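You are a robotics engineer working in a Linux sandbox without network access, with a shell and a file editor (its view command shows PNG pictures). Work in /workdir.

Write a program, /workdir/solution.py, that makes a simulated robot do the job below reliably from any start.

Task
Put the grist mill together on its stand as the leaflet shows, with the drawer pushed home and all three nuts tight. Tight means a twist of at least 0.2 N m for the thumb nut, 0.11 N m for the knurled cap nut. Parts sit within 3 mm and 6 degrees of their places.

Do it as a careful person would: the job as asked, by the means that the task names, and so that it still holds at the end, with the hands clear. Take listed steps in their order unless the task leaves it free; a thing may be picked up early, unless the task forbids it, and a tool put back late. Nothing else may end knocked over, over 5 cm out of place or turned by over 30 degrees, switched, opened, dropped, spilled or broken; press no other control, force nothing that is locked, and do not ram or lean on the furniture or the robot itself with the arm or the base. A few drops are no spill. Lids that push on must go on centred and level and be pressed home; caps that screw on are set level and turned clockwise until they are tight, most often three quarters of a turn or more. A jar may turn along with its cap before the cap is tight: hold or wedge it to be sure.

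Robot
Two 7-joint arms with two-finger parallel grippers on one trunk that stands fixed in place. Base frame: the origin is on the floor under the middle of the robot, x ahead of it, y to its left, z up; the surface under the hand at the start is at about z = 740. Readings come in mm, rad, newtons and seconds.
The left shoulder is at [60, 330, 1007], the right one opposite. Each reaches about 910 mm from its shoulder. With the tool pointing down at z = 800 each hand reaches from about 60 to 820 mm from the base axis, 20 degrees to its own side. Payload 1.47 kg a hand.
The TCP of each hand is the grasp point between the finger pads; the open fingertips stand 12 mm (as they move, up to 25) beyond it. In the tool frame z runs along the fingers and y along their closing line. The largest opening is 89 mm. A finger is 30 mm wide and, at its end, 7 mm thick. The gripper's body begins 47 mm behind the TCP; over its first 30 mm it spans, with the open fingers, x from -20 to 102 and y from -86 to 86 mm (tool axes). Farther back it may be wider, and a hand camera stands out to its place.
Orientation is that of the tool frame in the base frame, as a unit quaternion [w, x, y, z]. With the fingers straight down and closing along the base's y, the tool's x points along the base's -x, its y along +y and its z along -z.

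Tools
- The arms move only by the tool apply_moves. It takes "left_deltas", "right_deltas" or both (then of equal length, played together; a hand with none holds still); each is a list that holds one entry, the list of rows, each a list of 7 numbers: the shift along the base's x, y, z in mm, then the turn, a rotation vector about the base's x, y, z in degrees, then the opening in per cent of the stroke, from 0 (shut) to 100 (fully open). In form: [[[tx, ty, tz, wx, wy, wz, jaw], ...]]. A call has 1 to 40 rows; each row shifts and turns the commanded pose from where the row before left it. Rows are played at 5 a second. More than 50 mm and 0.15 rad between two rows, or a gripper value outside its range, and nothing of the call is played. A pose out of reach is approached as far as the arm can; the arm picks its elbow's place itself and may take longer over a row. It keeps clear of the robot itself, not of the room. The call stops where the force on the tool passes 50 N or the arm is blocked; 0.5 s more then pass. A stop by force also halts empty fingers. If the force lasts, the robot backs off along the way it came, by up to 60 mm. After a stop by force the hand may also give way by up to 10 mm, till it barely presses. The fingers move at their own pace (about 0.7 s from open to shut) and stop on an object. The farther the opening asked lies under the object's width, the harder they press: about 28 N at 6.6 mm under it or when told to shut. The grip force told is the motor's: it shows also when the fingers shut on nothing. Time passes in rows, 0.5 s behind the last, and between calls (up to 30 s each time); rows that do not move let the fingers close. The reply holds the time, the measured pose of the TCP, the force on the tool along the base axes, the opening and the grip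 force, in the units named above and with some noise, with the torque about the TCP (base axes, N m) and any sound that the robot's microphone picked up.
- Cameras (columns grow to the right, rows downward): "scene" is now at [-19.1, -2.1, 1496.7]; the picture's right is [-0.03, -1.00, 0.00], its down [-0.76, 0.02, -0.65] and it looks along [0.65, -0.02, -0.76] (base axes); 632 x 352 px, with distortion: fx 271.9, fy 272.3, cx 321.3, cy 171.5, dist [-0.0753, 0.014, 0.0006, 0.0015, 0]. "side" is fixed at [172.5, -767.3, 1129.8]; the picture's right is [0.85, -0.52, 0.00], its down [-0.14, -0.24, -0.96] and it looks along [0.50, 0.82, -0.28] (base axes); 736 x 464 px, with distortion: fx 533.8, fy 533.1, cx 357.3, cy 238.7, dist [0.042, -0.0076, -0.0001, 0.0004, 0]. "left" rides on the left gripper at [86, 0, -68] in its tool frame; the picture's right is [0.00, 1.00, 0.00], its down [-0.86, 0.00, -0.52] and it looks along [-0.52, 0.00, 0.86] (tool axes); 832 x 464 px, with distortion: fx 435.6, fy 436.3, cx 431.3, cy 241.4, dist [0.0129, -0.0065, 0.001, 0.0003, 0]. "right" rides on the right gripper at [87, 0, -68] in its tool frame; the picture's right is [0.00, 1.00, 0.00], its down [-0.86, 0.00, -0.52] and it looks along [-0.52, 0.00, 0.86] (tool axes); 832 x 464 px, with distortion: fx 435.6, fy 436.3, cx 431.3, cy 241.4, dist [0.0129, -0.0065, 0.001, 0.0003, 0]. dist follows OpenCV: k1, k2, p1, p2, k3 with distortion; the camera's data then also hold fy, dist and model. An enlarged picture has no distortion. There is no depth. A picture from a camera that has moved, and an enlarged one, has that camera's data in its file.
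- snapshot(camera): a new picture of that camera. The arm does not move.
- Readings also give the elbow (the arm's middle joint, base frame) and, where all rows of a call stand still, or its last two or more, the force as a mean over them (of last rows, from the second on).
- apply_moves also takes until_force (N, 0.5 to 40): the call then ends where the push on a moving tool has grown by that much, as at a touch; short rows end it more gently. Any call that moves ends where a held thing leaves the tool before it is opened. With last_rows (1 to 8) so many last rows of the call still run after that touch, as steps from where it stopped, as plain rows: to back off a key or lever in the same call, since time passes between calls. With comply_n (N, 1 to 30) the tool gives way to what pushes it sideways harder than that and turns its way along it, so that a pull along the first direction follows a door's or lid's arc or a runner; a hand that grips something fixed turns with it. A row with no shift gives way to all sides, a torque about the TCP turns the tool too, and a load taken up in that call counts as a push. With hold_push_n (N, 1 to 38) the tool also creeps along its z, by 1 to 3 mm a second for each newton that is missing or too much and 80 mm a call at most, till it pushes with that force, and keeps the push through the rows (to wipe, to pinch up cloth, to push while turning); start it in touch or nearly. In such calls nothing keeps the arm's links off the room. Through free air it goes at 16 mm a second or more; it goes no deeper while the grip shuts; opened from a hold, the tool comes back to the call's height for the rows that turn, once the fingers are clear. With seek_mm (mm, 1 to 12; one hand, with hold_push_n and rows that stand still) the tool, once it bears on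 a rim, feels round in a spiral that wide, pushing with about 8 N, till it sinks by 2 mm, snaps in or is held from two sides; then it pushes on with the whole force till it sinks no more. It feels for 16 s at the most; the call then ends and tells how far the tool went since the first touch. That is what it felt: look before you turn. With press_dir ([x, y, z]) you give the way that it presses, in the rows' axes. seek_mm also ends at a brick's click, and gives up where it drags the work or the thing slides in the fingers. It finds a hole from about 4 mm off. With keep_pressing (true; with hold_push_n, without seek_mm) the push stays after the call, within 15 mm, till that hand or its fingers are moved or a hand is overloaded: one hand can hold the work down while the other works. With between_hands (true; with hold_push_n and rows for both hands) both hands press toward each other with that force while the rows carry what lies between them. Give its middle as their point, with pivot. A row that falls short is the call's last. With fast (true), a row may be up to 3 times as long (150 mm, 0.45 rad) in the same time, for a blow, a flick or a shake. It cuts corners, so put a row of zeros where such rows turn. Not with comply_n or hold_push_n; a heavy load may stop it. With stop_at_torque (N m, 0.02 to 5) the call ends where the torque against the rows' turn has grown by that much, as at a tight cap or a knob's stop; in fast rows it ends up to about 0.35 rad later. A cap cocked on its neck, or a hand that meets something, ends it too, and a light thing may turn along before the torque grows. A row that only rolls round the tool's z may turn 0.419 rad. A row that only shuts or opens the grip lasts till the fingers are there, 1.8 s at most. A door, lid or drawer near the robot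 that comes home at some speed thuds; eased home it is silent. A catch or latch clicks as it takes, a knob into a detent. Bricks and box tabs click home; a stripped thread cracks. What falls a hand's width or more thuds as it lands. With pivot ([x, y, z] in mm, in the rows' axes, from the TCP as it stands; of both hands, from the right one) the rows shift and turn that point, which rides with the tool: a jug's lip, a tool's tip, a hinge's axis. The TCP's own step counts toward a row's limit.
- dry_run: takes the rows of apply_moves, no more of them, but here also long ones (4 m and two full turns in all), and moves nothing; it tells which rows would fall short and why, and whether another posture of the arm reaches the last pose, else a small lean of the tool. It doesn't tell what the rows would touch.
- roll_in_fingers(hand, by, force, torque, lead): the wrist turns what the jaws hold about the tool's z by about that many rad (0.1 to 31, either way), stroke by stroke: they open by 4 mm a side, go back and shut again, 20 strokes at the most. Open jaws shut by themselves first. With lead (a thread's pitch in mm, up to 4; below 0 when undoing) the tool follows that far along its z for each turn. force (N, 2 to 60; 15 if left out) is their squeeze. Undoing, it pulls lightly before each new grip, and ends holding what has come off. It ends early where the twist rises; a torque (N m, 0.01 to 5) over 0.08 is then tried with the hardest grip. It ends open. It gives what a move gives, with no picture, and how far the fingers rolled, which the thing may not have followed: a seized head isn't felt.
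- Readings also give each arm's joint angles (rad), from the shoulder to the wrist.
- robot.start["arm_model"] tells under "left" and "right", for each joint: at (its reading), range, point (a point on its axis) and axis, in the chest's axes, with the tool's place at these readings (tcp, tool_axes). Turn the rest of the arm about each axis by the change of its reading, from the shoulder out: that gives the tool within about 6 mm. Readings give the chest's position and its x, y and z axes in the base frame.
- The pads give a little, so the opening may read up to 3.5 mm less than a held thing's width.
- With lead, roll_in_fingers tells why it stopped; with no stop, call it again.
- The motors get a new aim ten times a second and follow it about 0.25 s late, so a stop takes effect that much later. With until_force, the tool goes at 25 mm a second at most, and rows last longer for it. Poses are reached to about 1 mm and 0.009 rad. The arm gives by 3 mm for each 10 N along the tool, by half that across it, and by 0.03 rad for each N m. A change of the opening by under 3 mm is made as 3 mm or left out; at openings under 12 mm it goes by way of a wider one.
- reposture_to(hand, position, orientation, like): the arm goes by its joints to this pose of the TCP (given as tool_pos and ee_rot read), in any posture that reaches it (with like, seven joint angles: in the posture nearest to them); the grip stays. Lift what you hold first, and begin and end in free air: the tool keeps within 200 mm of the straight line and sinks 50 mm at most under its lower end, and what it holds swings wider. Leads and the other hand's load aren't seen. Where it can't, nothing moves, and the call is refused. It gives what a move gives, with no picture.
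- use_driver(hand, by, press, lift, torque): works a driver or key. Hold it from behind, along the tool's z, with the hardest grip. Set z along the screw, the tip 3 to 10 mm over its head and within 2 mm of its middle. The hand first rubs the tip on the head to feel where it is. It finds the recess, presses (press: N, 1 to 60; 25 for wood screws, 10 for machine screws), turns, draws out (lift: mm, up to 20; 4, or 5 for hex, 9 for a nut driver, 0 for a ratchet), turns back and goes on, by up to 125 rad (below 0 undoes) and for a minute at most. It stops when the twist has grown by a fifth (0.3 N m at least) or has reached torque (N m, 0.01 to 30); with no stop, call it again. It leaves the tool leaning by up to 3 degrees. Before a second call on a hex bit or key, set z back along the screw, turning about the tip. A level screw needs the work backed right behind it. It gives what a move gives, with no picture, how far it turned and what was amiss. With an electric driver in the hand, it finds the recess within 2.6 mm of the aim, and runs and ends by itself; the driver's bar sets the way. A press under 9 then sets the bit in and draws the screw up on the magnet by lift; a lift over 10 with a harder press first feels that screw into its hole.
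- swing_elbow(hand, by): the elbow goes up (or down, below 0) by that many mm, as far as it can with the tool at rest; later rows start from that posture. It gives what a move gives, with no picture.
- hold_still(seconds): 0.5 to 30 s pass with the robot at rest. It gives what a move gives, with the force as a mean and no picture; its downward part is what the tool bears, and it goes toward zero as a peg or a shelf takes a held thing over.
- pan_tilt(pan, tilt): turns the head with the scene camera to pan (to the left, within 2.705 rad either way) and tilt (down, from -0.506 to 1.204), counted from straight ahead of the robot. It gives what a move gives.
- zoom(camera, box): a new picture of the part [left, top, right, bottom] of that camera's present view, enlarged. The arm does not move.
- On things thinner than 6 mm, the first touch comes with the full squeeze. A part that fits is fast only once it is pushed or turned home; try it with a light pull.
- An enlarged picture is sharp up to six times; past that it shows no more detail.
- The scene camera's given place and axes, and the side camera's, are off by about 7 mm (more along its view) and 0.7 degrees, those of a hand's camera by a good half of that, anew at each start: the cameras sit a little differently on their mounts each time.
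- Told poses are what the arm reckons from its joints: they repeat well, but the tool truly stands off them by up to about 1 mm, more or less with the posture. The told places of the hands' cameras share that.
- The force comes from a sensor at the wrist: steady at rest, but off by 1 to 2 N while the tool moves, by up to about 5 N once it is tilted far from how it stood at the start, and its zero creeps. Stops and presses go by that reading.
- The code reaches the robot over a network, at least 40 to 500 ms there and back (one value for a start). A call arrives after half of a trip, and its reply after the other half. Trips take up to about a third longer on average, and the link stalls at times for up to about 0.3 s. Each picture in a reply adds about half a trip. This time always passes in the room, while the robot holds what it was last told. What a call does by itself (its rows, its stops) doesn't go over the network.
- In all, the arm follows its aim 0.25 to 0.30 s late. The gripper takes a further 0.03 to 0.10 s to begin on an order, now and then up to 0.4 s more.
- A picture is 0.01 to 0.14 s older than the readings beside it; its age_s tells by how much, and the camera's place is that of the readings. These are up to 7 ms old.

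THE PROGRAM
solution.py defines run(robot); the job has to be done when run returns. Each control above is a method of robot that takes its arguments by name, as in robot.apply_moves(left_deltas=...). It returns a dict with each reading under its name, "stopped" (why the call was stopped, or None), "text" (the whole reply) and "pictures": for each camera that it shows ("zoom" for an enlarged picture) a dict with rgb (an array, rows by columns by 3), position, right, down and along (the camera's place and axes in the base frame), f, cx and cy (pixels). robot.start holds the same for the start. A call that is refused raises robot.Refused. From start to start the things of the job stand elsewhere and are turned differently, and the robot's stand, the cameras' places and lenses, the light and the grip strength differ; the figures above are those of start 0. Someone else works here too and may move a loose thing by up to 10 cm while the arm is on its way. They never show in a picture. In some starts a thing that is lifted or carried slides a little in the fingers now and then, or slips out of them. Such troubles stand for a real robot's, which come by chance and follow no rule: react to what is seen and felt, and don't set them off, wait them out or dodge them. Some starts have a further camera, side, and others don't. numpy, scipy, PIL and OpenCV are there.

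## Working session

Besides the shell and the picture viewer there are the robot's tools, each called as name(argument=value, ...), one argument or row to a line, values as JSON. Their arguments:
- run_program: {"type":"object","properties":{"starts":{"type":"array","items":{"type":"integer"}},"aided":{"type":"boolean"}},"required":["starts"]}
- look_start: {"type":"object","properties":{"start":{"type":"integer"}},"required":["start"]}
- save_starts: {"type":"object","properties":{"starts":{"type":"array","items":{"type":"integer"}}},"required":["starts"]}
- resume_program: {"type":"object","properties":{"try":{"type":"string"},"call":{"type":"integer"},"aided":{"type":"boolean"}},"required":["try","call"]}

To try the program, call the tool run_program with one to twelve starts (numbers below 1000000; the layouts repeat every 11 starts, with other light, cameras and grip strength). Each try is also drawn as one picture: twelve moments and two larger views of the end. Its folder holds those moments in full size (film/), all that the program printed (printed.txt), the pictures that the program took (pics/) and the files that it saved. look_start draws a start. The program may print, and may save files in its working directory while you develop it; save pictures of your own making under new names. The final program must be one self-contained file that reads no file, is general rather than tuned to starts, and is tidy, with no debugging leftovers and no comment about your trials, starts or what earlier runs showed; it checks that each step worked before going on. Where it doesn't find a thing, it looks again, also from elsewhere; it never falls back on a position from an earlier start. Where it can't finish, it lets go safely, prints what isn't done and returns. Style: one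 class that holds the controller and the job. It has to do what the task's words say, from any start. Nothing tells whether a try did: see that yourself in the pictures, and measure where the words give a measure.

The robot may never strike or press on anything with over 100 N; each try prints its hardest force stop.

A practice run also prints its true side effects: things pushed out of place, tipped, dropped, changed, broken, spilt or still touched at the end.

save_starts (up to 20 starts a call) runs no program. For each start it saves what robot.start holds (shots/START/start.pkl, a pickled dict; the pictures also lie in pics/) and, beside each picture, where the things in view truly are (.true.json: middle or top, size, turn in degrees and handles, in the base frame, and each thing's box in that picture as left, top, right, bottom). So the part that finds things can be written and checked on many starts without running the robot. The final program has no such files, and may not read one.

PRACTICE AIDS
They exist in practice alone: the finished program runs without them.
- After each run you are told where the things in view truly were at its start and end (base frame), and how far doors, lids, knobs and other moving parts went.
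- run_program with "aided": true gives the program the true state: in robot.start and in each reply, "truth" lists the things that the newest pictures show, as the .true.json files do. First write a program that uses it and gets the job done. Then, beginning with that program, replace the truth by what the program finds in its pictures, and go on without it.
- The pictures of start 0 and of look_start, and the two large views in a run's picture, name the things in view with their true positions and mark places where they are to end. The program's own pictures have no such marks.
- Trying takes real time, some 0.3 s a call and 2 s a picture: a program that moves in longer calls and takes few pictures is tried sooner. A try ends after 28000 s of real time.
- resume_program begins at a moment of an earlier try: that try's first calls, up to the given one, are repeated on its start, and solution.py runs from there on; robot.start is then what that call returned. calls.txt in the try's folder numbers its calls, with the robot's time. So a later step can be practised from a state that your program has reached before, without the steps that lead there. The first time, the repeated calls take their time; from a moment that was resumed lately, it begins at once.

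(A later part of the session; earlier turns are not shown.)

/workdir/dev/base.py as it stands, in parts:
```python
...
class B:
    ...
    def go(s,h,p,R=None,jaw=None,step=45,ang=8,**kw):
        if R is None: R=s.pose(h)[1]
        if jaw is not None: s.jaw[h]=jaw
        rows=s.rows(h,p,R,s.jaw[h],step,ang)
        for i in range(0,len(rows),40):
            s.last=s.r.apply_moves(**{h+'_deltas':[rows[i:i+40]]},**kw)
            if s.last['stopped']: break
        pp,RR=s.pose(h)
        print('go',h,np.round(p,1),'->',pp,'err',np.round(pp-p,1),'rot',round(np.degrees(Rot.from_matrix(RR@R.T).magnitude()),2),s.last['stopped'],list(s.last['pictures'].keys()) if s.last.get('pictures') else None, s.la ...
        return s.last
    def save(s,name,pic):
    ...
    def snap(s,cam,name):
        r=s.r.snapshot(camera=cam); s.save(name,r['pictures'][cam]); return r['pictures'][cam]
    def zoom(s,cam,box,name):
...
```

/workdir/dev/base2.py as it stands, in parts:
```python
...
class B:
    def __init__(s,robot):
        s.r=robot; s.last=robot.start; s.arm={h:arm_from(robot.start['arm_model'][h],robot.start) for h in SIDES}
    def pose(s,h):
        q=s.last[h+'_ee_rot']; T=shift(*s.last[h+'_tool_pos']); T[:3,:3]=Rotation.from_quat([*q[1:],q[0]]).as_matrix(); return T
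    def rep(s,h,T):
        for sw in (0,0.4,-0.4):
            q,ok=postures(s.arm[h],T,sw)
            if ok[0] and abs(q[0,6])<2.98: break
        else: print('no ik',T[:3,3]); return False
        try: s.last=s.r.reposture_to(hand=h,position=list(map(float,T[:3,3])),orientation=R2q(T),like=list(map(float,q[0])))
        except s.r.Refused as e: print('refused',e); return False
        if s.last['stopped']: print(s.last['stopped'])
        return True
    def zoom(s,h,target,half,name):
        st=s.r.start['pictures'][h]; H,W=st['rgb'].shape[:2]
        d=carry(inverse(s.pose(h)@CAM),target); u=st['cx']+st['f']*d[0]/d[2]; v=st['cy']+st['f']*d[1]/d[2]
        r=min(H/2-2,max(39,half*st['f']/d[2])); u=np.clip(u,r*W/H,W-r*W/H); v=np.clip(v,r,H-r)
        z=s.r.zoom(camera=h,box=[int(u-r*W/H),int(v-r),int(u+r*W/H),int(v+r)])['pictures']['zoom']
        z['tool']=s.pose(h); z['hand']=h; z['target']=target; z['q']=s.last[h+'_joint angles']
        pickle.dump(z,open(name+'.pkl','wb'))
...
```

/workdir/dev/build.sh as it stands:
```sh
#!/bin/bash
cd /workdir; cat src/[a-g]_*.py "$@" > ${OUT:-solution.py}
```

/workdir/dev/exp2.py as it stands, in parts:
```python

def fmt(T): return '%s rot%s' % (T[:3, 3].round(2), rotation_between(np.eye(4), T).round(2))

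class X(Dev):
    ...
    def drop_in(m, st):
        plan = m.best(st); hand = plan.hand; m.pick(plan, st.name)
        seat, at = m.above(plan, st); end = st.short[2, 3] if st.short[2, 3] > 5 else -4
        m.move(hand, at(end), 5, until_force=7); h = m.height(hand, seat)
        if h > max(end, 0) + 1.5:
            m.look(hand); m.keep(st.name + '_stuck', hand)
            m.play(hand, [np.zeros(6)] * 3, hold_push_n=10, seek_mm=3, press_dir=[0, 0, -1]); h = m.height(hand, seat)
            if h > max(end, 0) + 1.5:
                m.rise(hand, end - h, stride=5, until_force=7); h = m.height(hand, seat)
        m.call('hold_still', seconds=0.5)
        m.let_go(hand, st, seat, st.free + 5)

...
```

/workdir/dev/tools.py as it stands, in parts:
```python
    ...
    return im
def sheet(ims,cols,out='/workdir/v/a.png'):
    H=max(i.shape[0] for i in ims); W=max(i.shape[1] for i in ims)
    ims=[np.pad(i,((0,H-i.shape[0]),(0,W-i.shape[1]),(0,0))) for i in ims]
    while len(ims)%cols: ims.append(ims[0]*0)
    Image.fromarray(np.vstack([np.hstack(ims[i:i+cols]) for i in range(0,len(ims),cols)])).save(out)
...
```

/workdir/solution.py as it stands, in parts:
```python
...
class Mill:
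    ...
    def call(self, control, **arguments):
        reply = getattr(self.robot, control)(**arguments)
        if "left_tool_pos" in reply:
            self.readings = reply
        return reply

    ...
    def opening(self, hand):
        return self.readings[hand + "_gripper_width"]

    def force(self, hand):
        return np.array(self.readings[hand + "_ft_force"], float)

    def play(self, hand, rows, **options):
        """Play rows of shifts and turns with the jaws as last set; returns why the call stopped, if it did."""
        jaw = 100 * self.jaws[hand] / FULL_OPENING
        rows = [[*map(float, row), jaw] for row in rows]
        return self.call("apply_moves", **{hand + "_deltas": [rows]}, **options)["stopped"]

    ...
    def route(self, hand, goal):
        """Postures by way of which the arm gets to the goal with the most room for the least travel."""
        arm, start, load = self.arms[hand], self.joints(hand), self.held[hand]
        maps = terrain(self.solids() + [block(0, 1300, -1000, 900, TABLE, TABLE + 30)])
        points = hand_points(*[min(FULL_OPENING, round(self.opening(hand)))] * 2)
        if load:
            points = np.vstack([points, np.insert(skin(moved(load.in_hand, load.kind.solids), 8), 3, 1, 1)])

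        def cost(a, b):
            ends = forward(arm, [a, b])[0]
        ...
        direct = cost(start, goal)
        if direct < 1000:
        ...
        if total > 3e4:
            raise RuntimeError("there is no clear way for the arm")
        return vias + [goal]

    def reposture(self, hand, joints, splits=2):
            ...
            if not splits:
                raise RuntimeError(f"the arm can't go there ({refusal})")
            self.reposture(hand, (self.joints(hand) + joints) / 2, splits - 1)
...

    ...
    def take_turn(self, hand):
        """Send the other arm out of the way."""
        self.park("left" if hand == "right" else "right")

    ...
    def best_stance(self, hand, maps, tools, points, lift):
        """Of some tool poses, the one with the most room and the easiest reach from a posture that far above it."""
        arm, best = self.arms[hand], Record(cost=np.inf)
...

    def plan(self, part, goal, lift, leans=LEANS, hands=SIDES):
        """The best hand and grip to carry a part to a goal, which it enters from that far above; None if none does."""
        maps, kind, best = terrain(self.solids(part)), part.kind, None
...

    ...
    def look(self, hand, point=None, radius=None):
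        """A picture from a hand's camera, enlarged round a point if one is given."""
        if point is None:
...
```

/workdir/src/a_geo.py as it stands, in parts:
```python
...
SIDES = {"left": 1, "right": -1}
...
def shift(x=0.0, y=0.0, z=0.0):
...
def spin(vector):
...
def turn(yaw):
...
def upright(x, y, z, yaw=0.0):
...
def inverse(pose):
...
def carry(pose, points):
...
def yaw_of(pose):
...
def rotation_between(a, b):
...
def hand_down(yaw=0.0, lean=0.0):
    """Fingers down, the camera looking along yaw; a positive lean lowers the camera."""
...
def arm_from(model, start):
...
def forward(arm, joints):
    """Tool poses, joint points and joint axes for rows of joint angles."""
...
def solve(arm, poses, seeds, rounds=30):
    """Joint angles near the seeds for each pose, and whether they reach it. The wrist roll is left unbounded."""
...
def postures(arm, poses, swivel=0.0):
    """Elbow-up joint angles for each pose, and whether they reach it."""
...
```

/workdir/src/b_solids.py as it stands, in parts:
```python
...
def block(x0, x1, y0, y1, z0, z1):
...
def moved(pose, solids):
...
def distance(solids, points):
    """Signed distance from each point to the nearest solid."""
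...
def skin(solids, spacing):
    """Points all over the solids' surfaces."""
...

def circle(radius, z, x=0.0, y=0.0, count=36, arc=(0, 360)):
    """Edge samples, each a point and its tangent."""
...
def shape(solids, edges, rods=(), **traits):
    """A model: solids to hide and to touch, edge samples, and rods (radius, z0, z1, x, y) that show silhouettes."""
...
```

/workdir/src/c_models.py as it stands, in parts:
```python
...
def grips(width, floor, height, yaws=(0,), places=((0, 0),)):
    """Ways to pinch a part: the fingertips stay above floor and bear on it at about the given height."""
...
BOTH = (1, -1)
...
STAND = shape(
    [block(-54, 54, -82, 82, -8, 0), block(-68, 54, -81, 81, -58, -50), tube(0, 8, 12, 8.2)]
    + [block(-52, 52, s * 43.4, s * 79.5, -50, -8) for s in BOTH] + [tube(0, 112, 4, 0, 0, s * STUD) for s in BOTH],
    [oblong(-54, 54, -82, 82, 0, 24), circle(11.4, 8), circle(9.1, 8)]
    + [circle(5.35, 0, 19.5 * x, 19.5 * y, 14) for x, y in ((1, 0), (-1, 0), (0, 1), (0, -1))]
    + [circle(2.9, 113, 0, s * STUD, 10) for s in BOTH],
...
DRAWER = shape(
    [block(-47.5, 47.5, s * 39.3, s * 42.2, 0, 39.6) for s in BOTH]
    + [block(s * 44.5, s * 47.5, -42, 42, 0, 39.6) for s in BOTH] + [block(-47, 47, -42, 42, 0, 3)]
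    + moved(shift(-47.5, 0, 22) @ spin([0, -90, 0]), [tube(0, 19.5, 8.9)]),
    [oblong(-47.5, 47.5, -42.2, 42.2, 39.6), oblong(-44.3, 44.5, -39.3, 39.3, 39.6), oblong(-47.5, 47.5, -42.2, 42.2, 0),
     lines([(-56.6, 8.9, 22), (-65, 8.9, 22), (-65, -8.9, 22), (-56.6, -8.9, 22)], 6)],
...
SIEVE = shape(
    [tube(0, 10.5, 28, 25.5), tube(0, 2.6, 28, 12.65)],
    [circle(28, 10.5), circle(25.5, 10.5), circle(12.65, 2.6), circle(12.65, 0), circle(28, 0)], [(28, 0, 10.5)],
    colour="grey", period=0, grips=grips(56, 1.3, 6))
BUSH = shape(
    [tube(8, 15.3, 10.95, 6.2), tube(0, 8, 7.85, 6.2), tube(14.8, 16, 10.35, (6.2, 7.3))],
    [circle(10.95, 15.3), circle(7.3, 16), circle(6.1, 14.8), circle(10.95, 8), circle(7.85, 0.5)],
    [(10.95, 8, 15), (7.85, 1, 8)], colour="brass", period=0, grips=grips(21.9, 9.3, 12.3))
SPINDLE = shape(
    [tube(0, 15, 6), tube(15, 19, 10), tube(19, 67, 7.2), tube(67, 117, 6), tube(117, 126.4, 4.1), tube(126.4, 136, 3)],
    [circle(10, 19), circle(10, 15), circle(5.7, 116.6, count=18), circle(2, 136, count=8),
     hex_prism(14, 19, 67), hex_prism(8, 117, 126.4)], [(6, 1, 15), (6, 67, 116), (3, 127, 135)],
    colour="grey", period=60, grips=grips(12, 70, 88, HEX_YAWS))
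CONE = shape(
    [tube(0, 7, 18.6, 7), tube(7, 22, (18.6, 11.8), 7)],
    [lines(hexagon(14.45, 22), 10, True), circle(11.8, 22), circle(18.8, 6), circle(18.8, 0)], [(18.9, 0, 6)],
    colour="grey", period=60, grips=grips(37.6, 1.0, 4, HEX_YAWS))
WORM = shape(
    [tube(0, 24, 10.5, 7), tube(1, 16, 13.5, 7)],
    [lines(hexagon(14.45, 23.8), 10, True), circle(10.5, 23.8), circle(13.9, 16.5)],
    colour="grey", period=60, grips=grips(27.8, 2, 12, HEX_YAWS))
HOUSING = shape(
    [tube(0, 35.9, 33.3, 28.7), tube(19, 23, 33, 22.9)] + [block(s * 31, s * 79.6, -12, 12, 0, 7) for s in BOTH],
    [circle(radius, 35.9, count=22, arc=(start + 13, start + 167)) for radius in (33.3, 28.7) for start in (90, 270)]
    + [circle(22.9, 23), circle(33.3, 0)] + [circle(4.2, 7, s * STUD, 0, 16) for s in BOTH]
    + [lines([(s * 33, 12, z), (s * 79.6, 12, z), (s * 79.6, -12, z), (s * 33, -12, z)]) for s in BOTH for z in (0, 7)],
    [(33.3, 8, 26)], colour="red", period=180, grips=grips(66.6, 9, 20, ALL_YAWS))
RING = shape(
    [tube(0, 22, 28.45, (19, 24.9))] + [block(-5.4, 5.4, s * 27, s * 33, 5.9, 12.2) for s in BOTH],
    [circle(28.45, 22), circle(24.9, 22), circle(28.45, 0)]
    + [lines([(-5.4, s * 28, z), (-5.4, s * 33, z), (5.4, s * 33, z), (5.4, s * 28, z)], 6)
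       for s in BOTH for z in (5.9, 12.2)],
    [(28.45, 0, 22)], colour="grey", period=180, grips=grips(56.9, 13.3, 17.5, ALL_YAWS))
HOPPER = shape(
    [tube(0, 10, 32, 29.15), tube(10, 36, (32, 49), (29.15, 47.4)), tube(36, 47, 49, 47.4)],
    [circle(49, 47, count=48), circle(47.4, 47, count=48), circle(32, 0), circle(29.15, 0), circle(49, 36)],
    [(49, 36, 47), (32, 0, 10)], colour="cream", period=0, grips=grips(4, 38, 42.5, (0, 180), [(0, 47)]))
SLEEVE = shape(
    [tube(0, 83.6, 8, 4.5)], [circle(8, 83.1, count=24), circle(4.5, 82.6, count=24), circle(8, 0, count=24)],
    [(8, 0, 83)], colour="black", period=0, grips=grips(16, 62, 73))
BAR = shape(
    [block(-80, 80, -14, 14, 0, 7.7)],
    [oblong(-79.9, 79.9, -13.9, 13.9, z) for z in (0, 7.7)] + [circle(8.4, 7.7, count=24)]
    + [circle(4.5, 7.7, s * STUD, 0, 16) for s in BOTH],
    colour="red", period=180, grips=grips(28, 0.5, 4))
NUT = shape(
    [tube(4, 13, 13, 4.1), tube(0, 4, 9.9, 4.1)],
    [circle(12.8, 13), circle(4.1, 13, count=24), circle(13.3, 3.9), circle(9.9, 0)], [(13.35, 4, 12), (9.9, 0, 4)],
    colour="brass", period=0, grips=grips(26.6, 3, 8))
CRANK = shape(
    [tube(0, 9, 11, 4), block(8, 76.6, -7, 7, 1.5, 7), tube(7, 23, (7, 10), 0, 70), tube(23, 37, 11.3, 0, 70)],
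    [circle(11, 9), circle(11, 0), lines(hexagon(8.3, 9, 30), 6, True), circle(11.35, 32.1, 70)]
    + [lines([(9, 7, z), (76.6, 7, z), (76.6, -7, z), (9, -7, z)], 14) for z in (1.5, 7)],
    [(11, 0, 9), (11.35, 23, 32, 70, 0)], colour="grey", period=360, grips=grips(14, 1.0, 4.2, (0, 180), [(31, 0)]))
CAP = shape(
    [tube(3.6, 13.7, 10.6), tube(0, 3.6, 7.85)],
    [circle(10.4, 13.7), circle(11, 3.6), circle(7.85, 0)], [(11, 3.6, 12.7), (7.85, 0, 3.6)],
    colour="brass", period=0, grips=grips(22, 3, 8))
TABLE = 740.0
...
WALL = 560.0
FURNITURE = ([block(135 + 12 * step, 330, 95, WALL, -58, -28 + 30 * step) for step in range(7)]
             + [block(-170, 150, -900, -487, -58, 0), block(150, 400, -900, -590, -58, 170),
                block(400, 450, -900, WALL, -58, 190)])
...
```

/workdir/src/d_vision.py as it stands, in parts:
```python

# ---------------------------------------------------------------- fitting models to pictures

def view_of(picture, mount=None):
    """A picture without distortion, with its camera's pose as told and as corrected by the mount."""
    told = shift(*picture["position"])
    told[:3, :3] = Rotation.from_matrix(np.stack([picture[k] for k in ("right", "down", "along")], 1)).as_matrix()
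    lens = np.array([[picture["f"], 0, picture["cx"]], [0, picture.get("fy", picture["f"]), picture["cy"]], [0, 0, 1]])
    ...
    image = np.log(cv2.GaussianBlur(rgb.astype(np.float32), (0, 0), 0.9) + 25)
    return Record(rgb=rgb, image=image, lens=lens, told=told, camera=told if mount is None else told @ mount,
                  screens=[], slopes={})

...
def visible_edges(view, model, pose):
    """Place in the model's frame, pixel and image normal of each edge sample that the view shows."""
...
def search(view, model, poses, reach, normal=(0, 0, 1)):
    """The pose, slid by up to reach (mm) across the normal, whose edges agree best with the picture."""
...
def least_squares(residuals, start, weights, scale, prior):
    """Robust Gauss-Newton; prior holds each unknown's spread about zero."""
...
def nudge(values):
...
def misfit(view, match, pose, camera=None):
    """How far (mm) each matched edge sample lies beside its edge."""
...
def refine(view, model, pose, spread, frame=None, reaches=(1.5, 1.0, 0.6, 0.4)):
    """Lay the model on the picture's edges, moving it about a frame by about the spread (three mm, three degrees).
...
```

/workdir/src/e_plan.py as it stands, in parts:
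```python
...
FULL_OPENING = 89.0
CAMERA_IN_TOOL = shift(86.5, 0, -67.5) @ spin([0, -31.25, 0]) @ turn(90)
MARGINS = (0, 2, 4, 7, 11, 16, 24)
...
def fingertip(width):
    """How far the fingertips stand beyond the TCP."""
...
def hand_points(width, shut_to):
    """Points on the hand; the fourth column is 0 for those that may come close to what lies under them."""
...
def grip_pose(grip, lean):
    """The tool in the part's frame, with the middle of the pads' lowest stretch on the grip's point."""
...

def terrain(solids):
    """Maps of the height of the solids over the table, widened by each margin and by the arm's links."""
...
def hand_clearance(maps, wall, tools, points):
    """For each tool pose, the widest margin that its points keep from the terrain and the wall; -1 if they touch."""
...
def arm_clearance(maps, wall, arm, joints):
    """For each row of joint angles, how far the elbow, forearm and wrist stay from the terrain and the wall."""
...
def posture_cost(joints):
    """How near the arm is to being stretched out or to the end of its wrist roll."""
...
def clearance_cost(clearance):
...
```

```bash
cd /workdir; cp -r src /tmp/src_old
python3 - <<'E'
import re
p='/workdir/src/e_plan.py'; s=open(p).read()
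s=s.replace("spin([0, -31.25, 0])","spin([0, -31.15, 0])")
s=s.replace('''def terrain(solids):''','''def viewpoint(point, yaw, lean, reach):
    """The tool pose from which its camera looks at a point from that far away."""
    pose = hand_down(yaw, lean)
    return shift(*(point - carry(pose @ CAMERA_IN_TOOL, [0, 0, reach]))) @ pose


def terrain(solids):''')
open(p,'w').write(s)
p='/workdir/src/d_vision.py'; s=open(p).read()
s=s.replace('''def view_of(picture, mount=None):
    """A picture without distortion, with its camera's pose as told and as corrected by the mount."""
    told = shift(*picture["position"])
    told[:3, :3] =''','''def view_of(picture):
    """A picture without distortion, with its camera's pose and lens."""
    camera = shift(*picture["position"])
    camera[:3, :3] =''')
s=s.replace('''lens=lens, told=told, camera=told if mount is None else told @ mount,
                  screens=[], slopes={})''','''lens=lens, camera=camera, screens=[], slopes={})''')
open(p,'w').write(s)
p='/workdir/src/b_solids.py'; s=open(p).read()
s=s.replace('''def circle(radius''','''def extent(kind, pose):
    """The middle of a model and its radius about that."""
    points = carry(pose, skin(kind.solids, 12))
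    middle = (points.max(0) + points.min(0)) / 2
    return middle, np.linalg.norm(points - middle, axis=1).max()


def circle(radius''')
open(p,'w').write(s)
E
cat > src/g_mill.py <<'E'


# ---------------------------------------------------------------- the robot and the job

LEANS = (0, -10, 10, -20, 20, -30, 30, -37, -42, 37, -48, 43, -55)
HOVER = 60.0
ON_TABLE = np.array([3, 3, 0, 0, 0, 3.0])
IN_FINGERS = np.array([3, 0.3, 3, 0.3, 5, 0.3])


class Mill:
    def __init__(self, robot):
        self.robot = robot
        self.readings = robot.start
        self.arms = {hand: arm_from(robot.start["arm_model"][hand], robot.start) for hand in SIDES}
        self.mounts = {hand: np.eye(4) for hand in SIDES}
        self.offsets = {hand: np.zeros(3) for hand in SIDES}
        self.aims = {hand: self.tool(hand) for hand in SIDES}
        self.jaws = {hand: FULL_OPENING for hand in SIDES}
        self.held = {hand: None for hand in SIDES}
        self.stand = None
        self.fixtures = []
        self.loose = []
        self.fitted = {}

    # ------------------------------------------------------------ readings and motion

    def call(self, control, **arguments):
        reply = getattr(self.robot, control)(**arguments)
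        if "left_tool_pos" in reply:
            self.readings = reply
        return reply

    def tool(self, hand):
        w, x, y, z = self.readings[hand + "_ee_rot"]
        pose = shift(*(self.readings[hand + "_tool_pos"] + self.offsets[hand]))
        pose[:3, :3] = Rotation.from_quat([x, y, z, w]).as_matrix()
        return pose

    def joints(self, hand):
        return np.array(self.readings[hand + "_joint angles"], float)

    def opening(self, hand):
        return self.readings[hand + "_gripper_width"]

    def force(self, hand):
        return np.array(self.readings[hand + "_ft_force"], float)

    def play(self, hand, rows, **options):
        """Play rows of shifts and turns with the jaws as last set; returns why the call stopped, if it did."""
        jaw = 100 * self.jaws[hand] / FULL_OPENING
        rows = [[*map(float, row), jaw] for row in rows]
        return self.call("apply_moves", **{hand + "_deltas": [rows]}, **options)["stopped"]

    def move(self, hand, target, stride=20.0, **options):
        """Go straight to a pose; returns why the hand stopped short of it, if it did."""
        start = self.aims[hand]
        way = np.r_[target[:3, 3] - start[:3, 3], rotation_between(start, target)]
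        count = min(40, math.ceil(max(np.linalg.norm(way[:3]) / stride, np.linalg.norm(way[3:]) / 7, 1)))
        stopped = self.play(hand, [way / count] * count, **options)
        tool = self.tool(hand)
        if not stopped:
            self.aims[hand] = target
        elif "on the row's line" in stopped and np.linalg.norm(way[:3]) > 1:
            part = way * ((tool[:3, 3] - start[:3, 3]) @ way[:3]) / (way[:3] @ way[:3])
            self.aims[hand] = shift(*(start[:3, 3] + part[:3])) @ spin(part[3:]) @ shift(*-start[:3, 3]) @ start
        else:
            self.aims[hand] = tool
        return stopped

    def rise(self, hand, height, **options):
        return self.move(hand, shift(z=height) @ self.aims[hand], **options)

    def set_jaws(self, hand, width):
        self.jaws[hand] = float(np.clip(width, 0, FULL_OPENING))
        self.play(hand, [np.zeros(6)])

    def wall(self):
        return self.stand[1, 3] + WALL

    def solids(self, without=None):
        things = [part for part in self.loose + list(self.fitted.values()) if part is not without]
        return (moved(self.stand, STAND.solids + FURNITURE) + self.fixtures
                + [solid for part in things for solid in moved(part.pose, part.kind.solids)])

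    def route(self, hand, goal):
        """Postures by way of which the arm gets to the goal with the most room for the least travel."""
        arm, start, load = self.arms[hand], self.joints(hand), self.held[hand]
        maps = terrain(self.solids() + [block(0, 1300, -1000, 900, TABLE, TABLE + 30)])
        points = hand_points(*[min(FULL_OPENING, round(self.opening(hand)))] * 2)
        if load:
            points = np.vstack([points, np.insert(skin(moved(load.in_hand, load.kind.solids), 8), 3, 1, 1)])

        def cost(a, b):
            ends = forward(arm, [a, b])[0]
            length = np.linalg.norm(ends[0, :3, 3] - ends[1, :3, 3]) + 90 * np.abs(a - b).max()
            path = np.linspace(a, b, int(length / 18) + 3)[1:-1]
            room = np.minimum(hand_clearance(maps, self.wall(), forward(arm, path)[0], points),
                              arm_clearance(maps, self.wall(), arm, path))
            return 100 + length + np.interp(room, (-1, *MARGINS), (1e5, 1e4, 900, 400, 150, 50, 10, 0)).sum()

        def lifted(joints):
            tool = forward(arm, joints)[0][0]
            inward = (arm.points[0] - tool[:3, 3]) * [1, 1, 0]
            poses = np.array([shift(*(share * inward)) @ shift(z=up) @ tool for share, up in (
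                (0, 50), (0, 120), (0, 200), (0.15, 40), (0.15, 150), (0.3, 240))])
            found, reached = solve(arm, poses, [joints] * len(poses))
            return list(found[reached & (np.abs(found[:, 6]) < 3)])

        direct = cost(start, goal)
        if direct < 1000:
            return [goal]
        firsts = [(0, [])] + [(cost(start, via), [via]) for via in lifted(start)]
        lasts = [(0, [])] + [(cost(via, goal), [via]) for via in lifted(goal)]
        total, vias = min(((a + b + cost((first or [start])[0], (last or [goal])[0]), first + last)
                           for a, first in firsts for b, last in lasts), key=lambda way: way[0])
        if total > 3e4:
            raise RuntimeError("there is no clear way for the arm")
        return vias + [goal]

    def reposture(self, hand, joints, splits=2):
        tool = forward(self.arms[hand], joints)[0][0]
        x, y, z, w = Rotation.from_matrix(tool[:3, :3]).as_quat().tolist()
        try:
            stopped = self.call("reposture_to", hand=hand, position=(tool[:3, 3] - self.offsets[hand]).tolist(),
                                orientation=[w, x, y, z], like=joints.tolist())["stopped"]
        except self.robot.Refused as refusal:
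            if not splits:
                raise RuntimeError(f"the arm can't go there ({refusal})")
            self.reposture(hand, (self.joints(hand) + joints) / 2, splits - 1)
            return self.reposture(hand, joints, splits - 1)
        self.aims[hand] = self.tool(hand) if stopped else tool
        if stopped:
            raise RuntimeError(stopped)

    def travel(self, hand, goal):
        for joints in self.route(hand, goal):
            self.reposture(hand, joints)

    def park(self, hand):
        rest = postures(self.arms[hand], shift(400, SIDES[hand] * 330, 1090) @ hand_down(180, -20))[0][0]
        if np.abs(self.joints(hand) - rest).max() > 0.3:
            self.travel(hand, rest)

    def take_turn(self, hand):
        """Send the other arm out of the way."""
        self.park("left" if hand == "right" else "right")

    # ------------------------------------------------------------ planning

    def best_stance(self, hand, maps, tools, points, lift):
        """Of some tool poses, the one with the most room and the easiest reach from a posture that far above it."""
        arm, best = self.arms[hand], Record(cost=np.inf)
        costs = clearance_cost(hand_clearance(maps, self.wall(), tools, points))
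        free = np.flatnonzero(np.isfinite(costs))
        for swivel in (0, 0.5, -0.5, 1.0, -1.0) if len(free) else ():
            if best.cost <= costs.min() + abs(swivel):
                break
            high, reached = postures(arm, shift(z=lift) @ tools[free], swivel)
            low, also = solve(arm, tools[free], high, 12)
            room = np.minimum(*(arm_clearance(maps, self.wall(), arm, joints) for joints in (high, low)))
            total = (costs[free] + np.maximum(posture_cost(high), posture_cost(low)) + abs(swivel)
                     + clearance_cost((room - 8) / 2) + np.where(reached & also, 0, np.inf))
            k = total.argmin()
            if total[k] < best.cost:
                best = Record(cost=total[k], index=free[k], joints=high[k])
        return best

    def plan(self, part, goal, lift, leans=LEANS, hands=SIDES):
        """The best hand and grip to carry a part to a goal, which it enters from that far above; None if none does."""
        maps, kind, best = terrain(self.solids(part)), part.kind, None
        turns = np.array([turn(angle) for angle in range(0, 360, kind.period or 15)])
        for lean, grip in itertools.product(leans, kind.grips):
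            base = abs(lean) / 12 + (lean > 0)
            if best and base > best.cost:
                continue
            pose, width = grip_pose(grip, lean), min(FULL_OPENING, round(grip.width + 14))
            points = hand_points(width, grip.width)
            if distance(kind.solids, carry(pose, points[:, :3])).min() < 0.3:
                continue
            for hand in hands:
                pick = self.best_stance(hand, maps, part.pose @ turns @ pose, points, HOVER)
                if not np.isfinite(pick.cost):
                    continue
                put = self.best_stance(hand, maps, goal @ turns @ pose, points, lift)
                cost = base + pick.cost + put.cost
                if cost < (best.cost if best else np.inf):
                    best = Record(cost=cost, hand=hand, part=part, grip=grip, pose=pose, width=width, lean=lean,
                                  pick=pick.joints, turn=turns[pick.index], put=put.joints, goal=goal @ turns[put.index])
        return best

    # ------------------------------------------------------------ looking

    def look(self, hand, point=None, radius=None):
        """A picture from a hand's camera, enlarged round a point if one is given."""
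        self.call("hold_still", seconds=0.5)
        if point is None:
            picture = self.call("snapshot", camera=hand)["pictures"][hand]
        else:
            lens = self.robot.start["pictures"][hand]
            size = np.array(lens["rgb"].shape[1::-1])
            x, y, z = carry(inverse(self.tool(hand) @ CAMERA_IN_TOOL @ self.mounts[hand]), point)
            half = size / size[1] * np.clip(lens["f"] * radius / z, size[1] / 12, size[1] / 2 - 1)
            middle = np.clip([lens["cx"] + lens["f"] * x / z, lens["cy"] + lens["f"] * y / z], half, size - half)
            box = np.r_[middle - half, middle + half].astype(int).tolist()
            picture = self.call("zoom", camera=hand, box=box)["pictures"]["zoom"]
        view, gap = view_of(picture), self.opening(hand)
        view.tool = view.camera @ inverse(CAMERA_IN_TOOL)
        view.tool[:3, 3] = self.tool(hand)[:3, 3]
        view.camera = view.tool @ CAMERA_IN_TOOL @ self.mounts[hand]
        view.screens = moved(view.tool, [block(-16, 16, s * (gap / 2 - 0.5), s * (gap / 2 + 14), -50,
                                               fingertip(gap) + 1) for s in BOTH])
        return view

    def face(self, hand, point, angles):
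        """Bring a hand's camera to the easiest of some (yaw, lean, reach) from which it looks at a point."""
        tools = np.array([viewpoint(point, *angle) for angle in angles])
        points = hand_points(*[min(FULL_OPENING, round(self.opening(hand)))] * 2)
        stance = self.best_stance(hand, terrain(self.solids()), tools, points, 0)
        if np.isfinite(stance.cost):
            self.take_turn(hand)
            self.travel(hand, stance.joints)
        return np.isfinite(stance.cost)

    def calibrate(self):
        """Find how each camera sits on its hand, and where the stand is, from views of the stand from all sides."""
        sights = []
        for index, hand in enumerate(SIDES):
            for yaw, lean in ((0, -31), (90, -5), (135, -31), (180, -15), (225, -31), (270, -5)):
                middle = carry(self.stand, [0, 0, 20])
                if self.face(hand, middle, [(SIDES[hand] * (yaw + more), lean, 250) for more in (0, 20, -20)]):
                    view = self.look(hand, middle, 125)
                    start = search(view, STAND, [self.stand], 14)
                    match = refine(view, STAND, start, [5, 5, 8, 1, 1, 2], reaches=(5, 3, 2, 1.2, 0.7, 0.5))
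                    if match.score > 0.45:
                        sights.append((index, view, match))
        if min(sum(index == sight[0] for sight in sights) for index in (0, 1)) < 3:
            raise RuntimeError("the stand isn't seen well enough")

        def stand(values):
            return self.stand @ upright(values[0], values[1], 0, values[2])

        def residuals(values):
            hands = values[3:].reshape(2, 9)
            return np.concatenate([misfit(view, match, stand(values), shift(*hands[k, 6:]) @ view.camera @ nudge(hands[k, :6]))
                                   for k, view, match in sights])

        values, weights = np.zeros(21), np.concatenate([match.weights for _, _, match in sights]) / 10
        for scale in (10, 1.5, 0.5):
            values = least_squares(residuals, values, weights, scale, [20, 20, 5] + 2 * [4, 4, 8, 0.5, 0.5, 0.5, 1, 1, 5])
        self.stand = stand(values)
        for hand, found in zip(SIDES, values[3:].reshape(2, 9)):
            self.mounts[hand], self.offsets[hand] = nudge(found[:6]), found[6:]
            self.aims[hand] = shift(*found[6:]) @ self.aims[hand]
E
cat > dev/wrap.py <<'E'


import pickle, time, os
np.set_printoptions(precision=2, suppress=True, linewidth=200)
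def fmt(T): return '%s rot%s' % (T[:3, 3].round(2), rotation_between(np.eye(4), T).round(2))


class Dev(Mill):
    n = 0
    verbose = True
    tag = ''
    truth = []

    def call(self, control, **a):
        try:
            r = Mill.call(self, control, **a)
        except self.robot.Refused as e:
            self.n += 1
            print('REFUSED', control, e); raise
        self.n += 1
        h = a.get('hand') or a.get('camera') or ('left' if 'left_deltas' in a else 'right')
        if control in ('snapshot', 'zoom'):
            self.last_picture = list(r['pictures'].values())[0]
            if 'truth' in r: self.truth = r['truth']
        elif self.verbose and control not in ('hold_still', 'dry_run', 'pan_tilt'):
            rows = a.get(h + '_deltas', [[]])[0]
            opts = {k: v for k, v in a.items() if 'deltas' not in k and k not in ('hand', 'position', 'orientation', 'like')}
            print('#%d t%.0f %s %s%s %s -> %s w%.1f F%s M%s j7 %.2f %s' % (self.n, r['time_s'], control[:5], h[0], np.sum(rows, 0)[:6].round(1) if rows else '', opts or '', self.tool(h)[:3, 3].round(1), r[h + '_gripper_width'], r[h + '_ft_force'], r[h + '_moment'], r[h + '_joint angles'][6], (r['stopped'] or '').replace('the force on the tool changed by as much as was asked; the commanded pose now lies on the row\'s line, as far along as the tool got', 'TOUCH')))
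            extra = [l for l in r['text'].split('\n') if not l.startswith(('left_', 'right_', 'time_s', 'chest', 'head', 'stopped', 'stops so far')) and 'joints allow' not in l and l.strip()]
            if extra: print('     TEXT', extra)
        return r

    def look(self, hand, *a, **k):
        view = Mill.look(self, hand, *a, **k)
        pic = dict(self.last_picture); pic['rgb'] = cv2.imencode('.png', pic['rgb'])[1]
        pickle.dump(dict(pic, hand=hand, tool=view.tool, camera=view.camera, w=self.opening(hand), mount=self.mounts[hand], stand=self.stand, truth=self.truth,
                         held=self.held[hand] and self.held[hand].in_hand), open('%04d_%s.pkl' % (self.n, self.tag.replace(' ', '_')), 'wb'))
        print('#%d look %s %s' % (self.n, hand, self.tag))
        return view
E
cat > dev/lib.py <<'E'
import glob, sys, pickle, time, json, os, re
exec(compile(''.join(open(f).read() for f in sorted(glob.glob('/workdir/src/[a-y]_*.py'))), '/tmp/all.py', 'exec'))
open('/tmp/all.py', 'w').write(''.join(open(f).read() for f in sorted(glob.glob('/workdir/src/[a-y]_*.py'))))
from PIL import Image
np.set_printoptions(precision=2, suppress=True, linewidth=200)
def fmt(T): return '%s rot%s' % (T[:3, 3].round(2), rotation_between(np.eye(4), T).round(2))
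def load(f):
    p = pickle.load(open(f, 'rb'))
    if p['rgb'].ndim < 3: p['rgb'] = cv2.imdecode(p['rgb'], 1)
    v = view_of(p); v.pic = p; v.name = f.split('/')[-1][:-4]; v.hand = p.get('hand')
    if 'camera' in p: v.camera = p['camera']; v.tool = p['tool']
    if 'w' in p:
        g = p['w']; v.screens = moved(p['tool'], [block(-16, 16, s * (g / 2 - .5), s * (g / 2 + 14), -50, fingertip(g) + 1) for s in BOTH])
    return v
def overlay(v, items, crop=None, size=None, colours=((0,255,0),(255,0,255),(0,200,255))):
    im = v.rgb.astype(float); im = (255 * np.clip(im / np.percentile(im, 99), 0, 1) ** 0.7).astype(np.uint8).copy()
    P = [visible_edges(v, m, pose)[1] for m, pose in items]; A = np.array([[1., 0, 0], [0, 1, 0]])
    if crop:
        px = np.vstack(P) if P else []
        c, r = ((px.max(0) + px.min(0)) / 2, (px.max(0) - px.min(0)).max() / 2 * 1.15 + 20) if len(px) else (np.array(im.shape[1::-1]) / 2, 232)
        k = crop / 2 / r; A = np.array([[k, 0, crop / 2 - c[0] * k], [0, k, crop / 2 - c[1] * k]]); size = (crop, crop)
    elif size: A = A * size[0] / im.shape[1]
    if size:
        if A[0,0] < .8: im = cv2.GaussianBlur(im, (0,0), .4 / A[0,0])
        im = cv2.warpAffine(im, A, size, flags=cv2.INTER_LINEAR)
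    for i, px in enumerate(P):
        for p in px @ A[:, :2].T + A[:, 2]: cv2.circle(im, (int(p[0] * 16), int(p[1] * 16)), 12, colours[i % len(colours)], -1, cv2.LINE_AA, 4)
    im = im.copy(); cv2.putText(im, getattr(v, 'name', ''), (4, 14), 0, 0.45, (255, 255, 0), 1)
    return im
def sheet(ims, cols, out='/workdir/v/a.png'):
    H = max(i.shape[0] for i in ims); W = max(i.shape[1] for i in ims)
    ims = [np.pad(i, ((0, H - i.shape[0]), (0, W - i.shape[1]), (0, 0))) for i in ims]
    while len(ims) % cols: ims.append(ims[0] * 0)
    Image.fromarray(np.vstack([np.hstack(ims[i:i + cols]) for i in range(0, len(ims), cols)])).save(out)
KINDS = dict(drawer=DRAWER, sieve=SIEVE, bush=BUSH, spindle=SPINDLE, cone=CONE, worm=WORM, housing=HOUSING, ring=RING, hopper=HOPPER, sleeve=SLEEVE, bar=BAR, cap=CAP, nut=NUT, crank=CRANK)
def kind_of(name): return next(k for n, k in KINDS.items() if n in name)
def name_of(kind): return next(n for n, k in KINDS.items() if k is kind)
E
sed -i 's/\[a-g\]/[a-y]/' dev/build.sh
cat > dev/exp3.py <<'E'


def run(robot):
    m = Dev(robot)
    m.stand = upright(630, -31, 798); m.tag = 'cal'
    m.calibrate()
    print(fmt(m.stand), {h: (fmt(m.mounts[h]), m.offsets[h]) for h in SIDES})
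E
dev/build.sh dev/wrap.py dev/exp3.py; python3 -c "import solution"
```

```text
(no output)
```

run_program(
  starts=[0],
  aided=true,
)

```text
start 0: the program ran to its end; ended at 58 s after 32 calls; force stops 0; side effects: none; picture: runs/010_start0/film.png
truly, at the start (base frame, mm): grits drawer middle [565.0, 263.0, 760.0], turned -160.0 degrees; sieve ring middle [719.0, 437.0, 745.0], turned 85.0 degrees; brass bush middle [494.0, -316.0, 748.0], turned -40.0 degrees; brass bush middle [771.0, -146.0, 748.0], turned 152.0 degrees; mill spindle middle [731.0, -345.0, 816.0], turned -84.0 degrees; cone burr middle [553.0, -319.0, 751.0], turned 148.0 degrees; feed worm middle [481.0, -74.0, 752.0], turned 128.0 degrees; burr housing middle [681.0, 130.0, 758.0], turned 6.0 degrees; ring burr middle [455.0, 190.0, 751.0], turned 8.0 degrees; enamel hopper middle [693.0, 264.0, 763.0], turned 86.0 degrees; spacer sleeve middle [720.0, -236.0, 790.0], turned -84.0 degrees; spacer sleeve middle [725.0, -286.0, 790.0], turned -84.0 degrees; bridge bar middle [671.0, -301.0, 760.0], turned -84.0 degrees; mill crank middle [469.0, 83.0, 759.0], turned 79.0 degrees; thumb nut middle [537.0, -88.0, 746.0], turned -12.0 degrees; thumb nut middle [879.0, -284.0, 746.0], turned 175.0 degrees
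truly, at the end (base frame, mm): grits drawer middle [565.0, 263.0, 760.0], turned -160.0 degrees; sieve ring middle [719.0, 437.0, 745.0], turned 85.0 degrees; brass bush middle [494.0, -316.0, 748.0], turned -40.0 degrees; brass bush middle [771.0, -146.0, 748.0], turned 152.0 degrees; mill spindle middle [731.0, -345.0, 816.0], turned -84.0 degrees; cone burr middle [553.0, -319.0, 751.0], turned 148.0 degrees; feed worm middle [481.0, -74.0, 752.0], turned 128.0 degrees; burr housing middle [681.0, 130.0, 758.0], turned 6.0 degrees; ring burr middle [455.0, 190.0, 751.0], turned 8.0 degrees; enamel hopper middle [693.0, 264.0, 763.0], turned 86.0 degrees; spacer sleeve middle [720.0, -236.0, 790.0], turned -84.0 degrees; spacer sleeve middle [725.0, -286.0, 790.0], turned -84.0 degrees; bridge bar middle [671.0, -301.0, 760.0], turned -84.0 degrees; mill crank middle [469.0, 83.0, 759.0], turned 79.0 degrees; thumb nut middle [537.0, -88.0, 746.0], turned -12.0 degrees; thumb nut middle [879.0, -284.0, 746.0], turned 175.0 degrees
#1 t4 repos r  -> [ 399.8 -330.5 1089.9] w89.0 F[-0.4, -0.2, 0.0] M[0.03, -0.05, 0.02] j7 0.01 
#2 t7 repos l  -> [619.8 -59.1 967.5] w89.0 F[0.1, -0.3, -0.9] M[0.01, 0.02, 0.0] j7 -1.33 
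#4 look left cal
#5 t12 repos l  -> [602.2  -3.7 965.5] w89.0 F[0.0, -0.2, -0.2] M[0.06, 0.06, -0.01] j7 -0.47 
#7 look left cal
#8 t17 repos l  -> [633.7 -31.  970. ] w89.0 F[0.0, 0.1, 0.1] M[-0.01, 0.0, 0.01] j7 0.66 
#10 look left cal
#11 t22 repos l  -> [602.4 -57.6 965.8] w89.0 F[0.0, 0.0, -0.1] M[-0.01, -0.03, 0.07] j7 1.69 
#13 look left cal
#14 t26 repos l  -> [629.8  -1.6 967.2] w89.0 F[-0.1, 0.4, 0.3] M[-0.03, 0.02, 0.03] j7 2.12 
#16 look left cal
#17 t32 repos l  -> [ 399.8  330.1 1089.4] w89.0 F[-0.1, -0.1, 0.1] M[0.03, 0.0, 0.04] j7 0.00 
#18 t36 repos r  -> [630.2  -1.9 967.7] w89.0 F[-0.1, -0.3, 0.2] M[0.03, -0.01, 0.0] j7 -1.09 
#20 look right cal
#21 t41 repos r  -> [602.5 -58.1 965.9] w89.0 F[0.1, -0.5, 0.4] M[0.02, 0.05, 0.04] j7 -0.67 
#23 look right cal
#24 t46 repos r  -> [633.2 -31.1 971.1] w89.0 F[-0.4, -0.6, 0.1] M[0.07, -0.02, 0.02] j7 0.59 
#26 look right cal
#27 t51 repos r  -> [602.9  -3.5 965.5] w89.0 F[-0.2, -0.4, -0.3] M[0.04, -0.04, 0.03] j7 1.69 
#29 look right cal
#30 t55 repos r  -> [629.8 -60.2 967.5] w89.0 F[0.0, 0.0, 0.2] M[0.0, 0.01, 0.0] j7 2.05 
#32 look right cal
[628.67 -30.07 798.  ] rot[ 0.   0.  -0.1] {'left': ('[-1.33 -2.25  9.21] rot[-0.07 -0.01  0.19]', array([-0.33,  0.31,  1.54])), 'right': ('[-0.1   1.07 -3.49] rot[-0.35 -0.12 -0.07]', array([ 0.33, -0.31, -0.1 ]))}
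```

```bash
cd /workdir; cat > /tmp/a.py <<'E'
exec(open('/workdir/dev/lib.py').read())
M={'left':(nudge([-1.33,-2.25,9.21,-.07,-.01,.19]),np.array([-.33,.31,1.54])),'right':(nudge([-.1,1.07,-3.49,-.35,-.12,-.07]),np.array([.33,-.31,-.1]))}
stand=upright(628.67,-30.07,798,-.1)
for f in sorted(glob.glob('runs/010_start0/*.pkl')):
    v=load(f); mt,off=M[v.hand]; v.camera=shift(*off)@v.camera@mt
    a=refine(v,STAND,stand,[2,2,0,0,0,1]); b=refine(v,STAND,stand,[2,2,2,1,1,1]); print(v.name,v.hand,a.values,'%.2f'%a.score,b.values,'%.2f'%b.score)
for f in sorted(glob.glob('runs/009_start0/*.pkl')):
    v=load(f); mt,off=M[v.hand]
    tool=v.camera@inverse(CAMERA_IN_TOOL); tool[:3,3]=v.pic['tool'][:3,3]+off; v.camera=tool@CAMERA_IN_TOOL@mt
    if 'pose' not in v.pic: continue
    k=kind_of(v.name)
    if 'stand' in v.name:
        v.screens+=moved(v.pic['pose'],k.solids); a=refine(v,STAND,stand,[2,2,0,0,0,1]); print(v.name,v.hand,getattr(a,'values',0),'%.2f'%a.score)
    elif 'held' not in v.name:
        p=v.pic['pose']
        if 'shut' in v.name or 'pre' in v.name: p=upright(p[0,3],p[1,3],round(p[2,3]),yaw_of(p))
        a=refine(v,k,search(v,k,[p],5),ON_TABLE); g=k.grips[0]
        print(v.name,v.hand,a.pose[:3,3],'%.2f'%a.score, carry(inverse(tool)@a.pose,[0,0,g.point[2]]) if 'shut' in v.name else '')
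E
python3 /tmp/a.py
```

```text
0004_cal left [-0.   0.2 -0.  -0.  -0.  -0. ] 0.68 [ 0.05  0.04  0.03 -0.17 -0.09 -0.02] 0.69
0007_cal left [ 0.22  0.08  0.    0.    0.   -0.05] 0.72 [ 0.22  0.11  0.35  0.05  0.01 -0.05] 0.73
0010_cal left [ 0.02 -0.28  0.   -0.   -0.   -0.01] 0.63 [ 0.14 -0.29 -0.01 -0.1  -0.1   0.07] 0.64
0013_cal left [-0.19 -0.18 -0.   -0.   -0.   -0.02] 0.70 [-0.18 -0.15  0.02 -0.19  0.02 -0.07] 0.70
0016_cal left [ 0.04  0.18  0.    0.   -0.    0.06] 0.73 [0.03 0.21 0.13 0.07 0.01 0.06] 0.73
0020_cal right [ 0.08  0.07 -0.    0.   -0.    0.08] 0.83 [ 0.1  -0.01 -0.24 -0.03 -0.03  0.07] 0.83
0023_cal right [ 0.05 -0.05  0.   -0.   -0.   -0.03] 0.79 [ 0.07 -0.03  0.2  -0.07 -0.08  0.  ] 0.80
0026_cal right [-0.18  0.05  0.    0.   -0.    0.  ] 0.76 [-0.09  0.06  0.17  0.   -0.09  0.02] 0.75
0029_cal right [ 0.07 -0.03 -0.   -0.   -0.   -0.  ] 0.83 [ 0.08 -0.04 -0.09  0.   -0.02 -0.  ] 0.83
0032_cal right [-0.04 -0.11  0.    0.   -0.   -0.04] 0.73 [-0.03 -0.11  0.02  0.02 -0.03 -0.03] 0.73
004_drawer_pre left [567.1 255.4 740. ] 0.71 
015_drawer_shut left [568.67 255.21 740.  ] 0.56 [-24.15  40.79  16.56]
024_drawer_stand left 0 0.00
039_sieve_ring_pre left [719.07 438.26 740.  ] 0.81 
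050_sieve_ring_shut left [719.73 438.89 740.  ] 0.68 [-0.09  0.38 19.34]
055_sieve_ring_stand left [-0.62  0.31 -0.   -0.   -0.   -0.02] 0.70
066_sieve_ring_after left [627.66 -29.85 797.8 ] 0.70 
070_lower_bush_pre right [ 495.42 -316.62  740.  ] 0.86 
080_lower_bush_shut right [ 494.75 -315.8   740.  ] 0.77 [ 0.43  0.17 22.5 ]
085_lower_bush_stand right [-0.1   0.16 -0.    0.    0.   -0.01] 0.74
094_lower_bush_after right [628.28 -29.79 797.8 ] 0.76 
098_spindle_pre right [ 731.64 -345.4   748.  ] 0.79 
109_spindle_shut right [ 731.81 -345.42  748.  ] 0.85 [1.7  0.11 6.1 ]
115_spindle_stand right [-0.22  0.08 -0.    0.   -0.    0.02] 0.67
126_spindle_after right [627.44 -31.89 798.8 ] 0.74 
131_cone_burr_pre left [ 553.78 -319.44  740.  ] 0.64 
141_cone_burr_shut left [ 551.29 -321.27  740.  ] 0.71 [-13.49   0.34  23.4 ]
146_cone_burr_stand left [-0.77 -0.02  0.    0.    0.    0.04] 0.54
159_cone_burr_after left [627.99 -29.59 817.8 ] 0.46 
162_feed_worm_pre left [489.27 -69.91 740.  ] 0.14 
173_feed_worm_shut left [490.49 -72.12 740.  ] 0.18 [-1.57  5.29 26.69]
```

```bash
cd /workdir; python3 - <<'E'
p='/workdir/src/g_mill.py'; s=open(p).read()
a=s.index("            for yaw, lean in ((0, -31)"); b=s.index("                    start = search(view, STAND")
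s=s[:a]+'''            self.set_jaws(hand, 0)
            for yaw, lean, reach in STAND_VIEWS:
                middle = carry(self.stand, [0, 0, 20])
                if self.face(hand, middle, [(SIDES[hand] * (yaw + more), lean, reach) for more in (0, 20, -20, 40, -40)]):
                    view = self.look(hand, middle, 125)
'''+s[b:]
s=s.replace("HOVER = 60.0\n","HOVER = 60.0\nSTAND_VIEWS = ((90, -31, 360), (90, 0, 145), (180, -50, 260), (180, 0, 145), (270, -31, 360), (270, 0, 145), (0, 10, 160))\n")
s=s.replace("0.5, 0.5, 0.5, 1, 1, 5])","0.5, 0.5, 0.5, 1, 1, 1.5])")
open(p,'w').write(s)
E
dev/build.sh dev/wrap.py dev/exp3.py; python3 -c "import solution"
```

```text
(no output)
```

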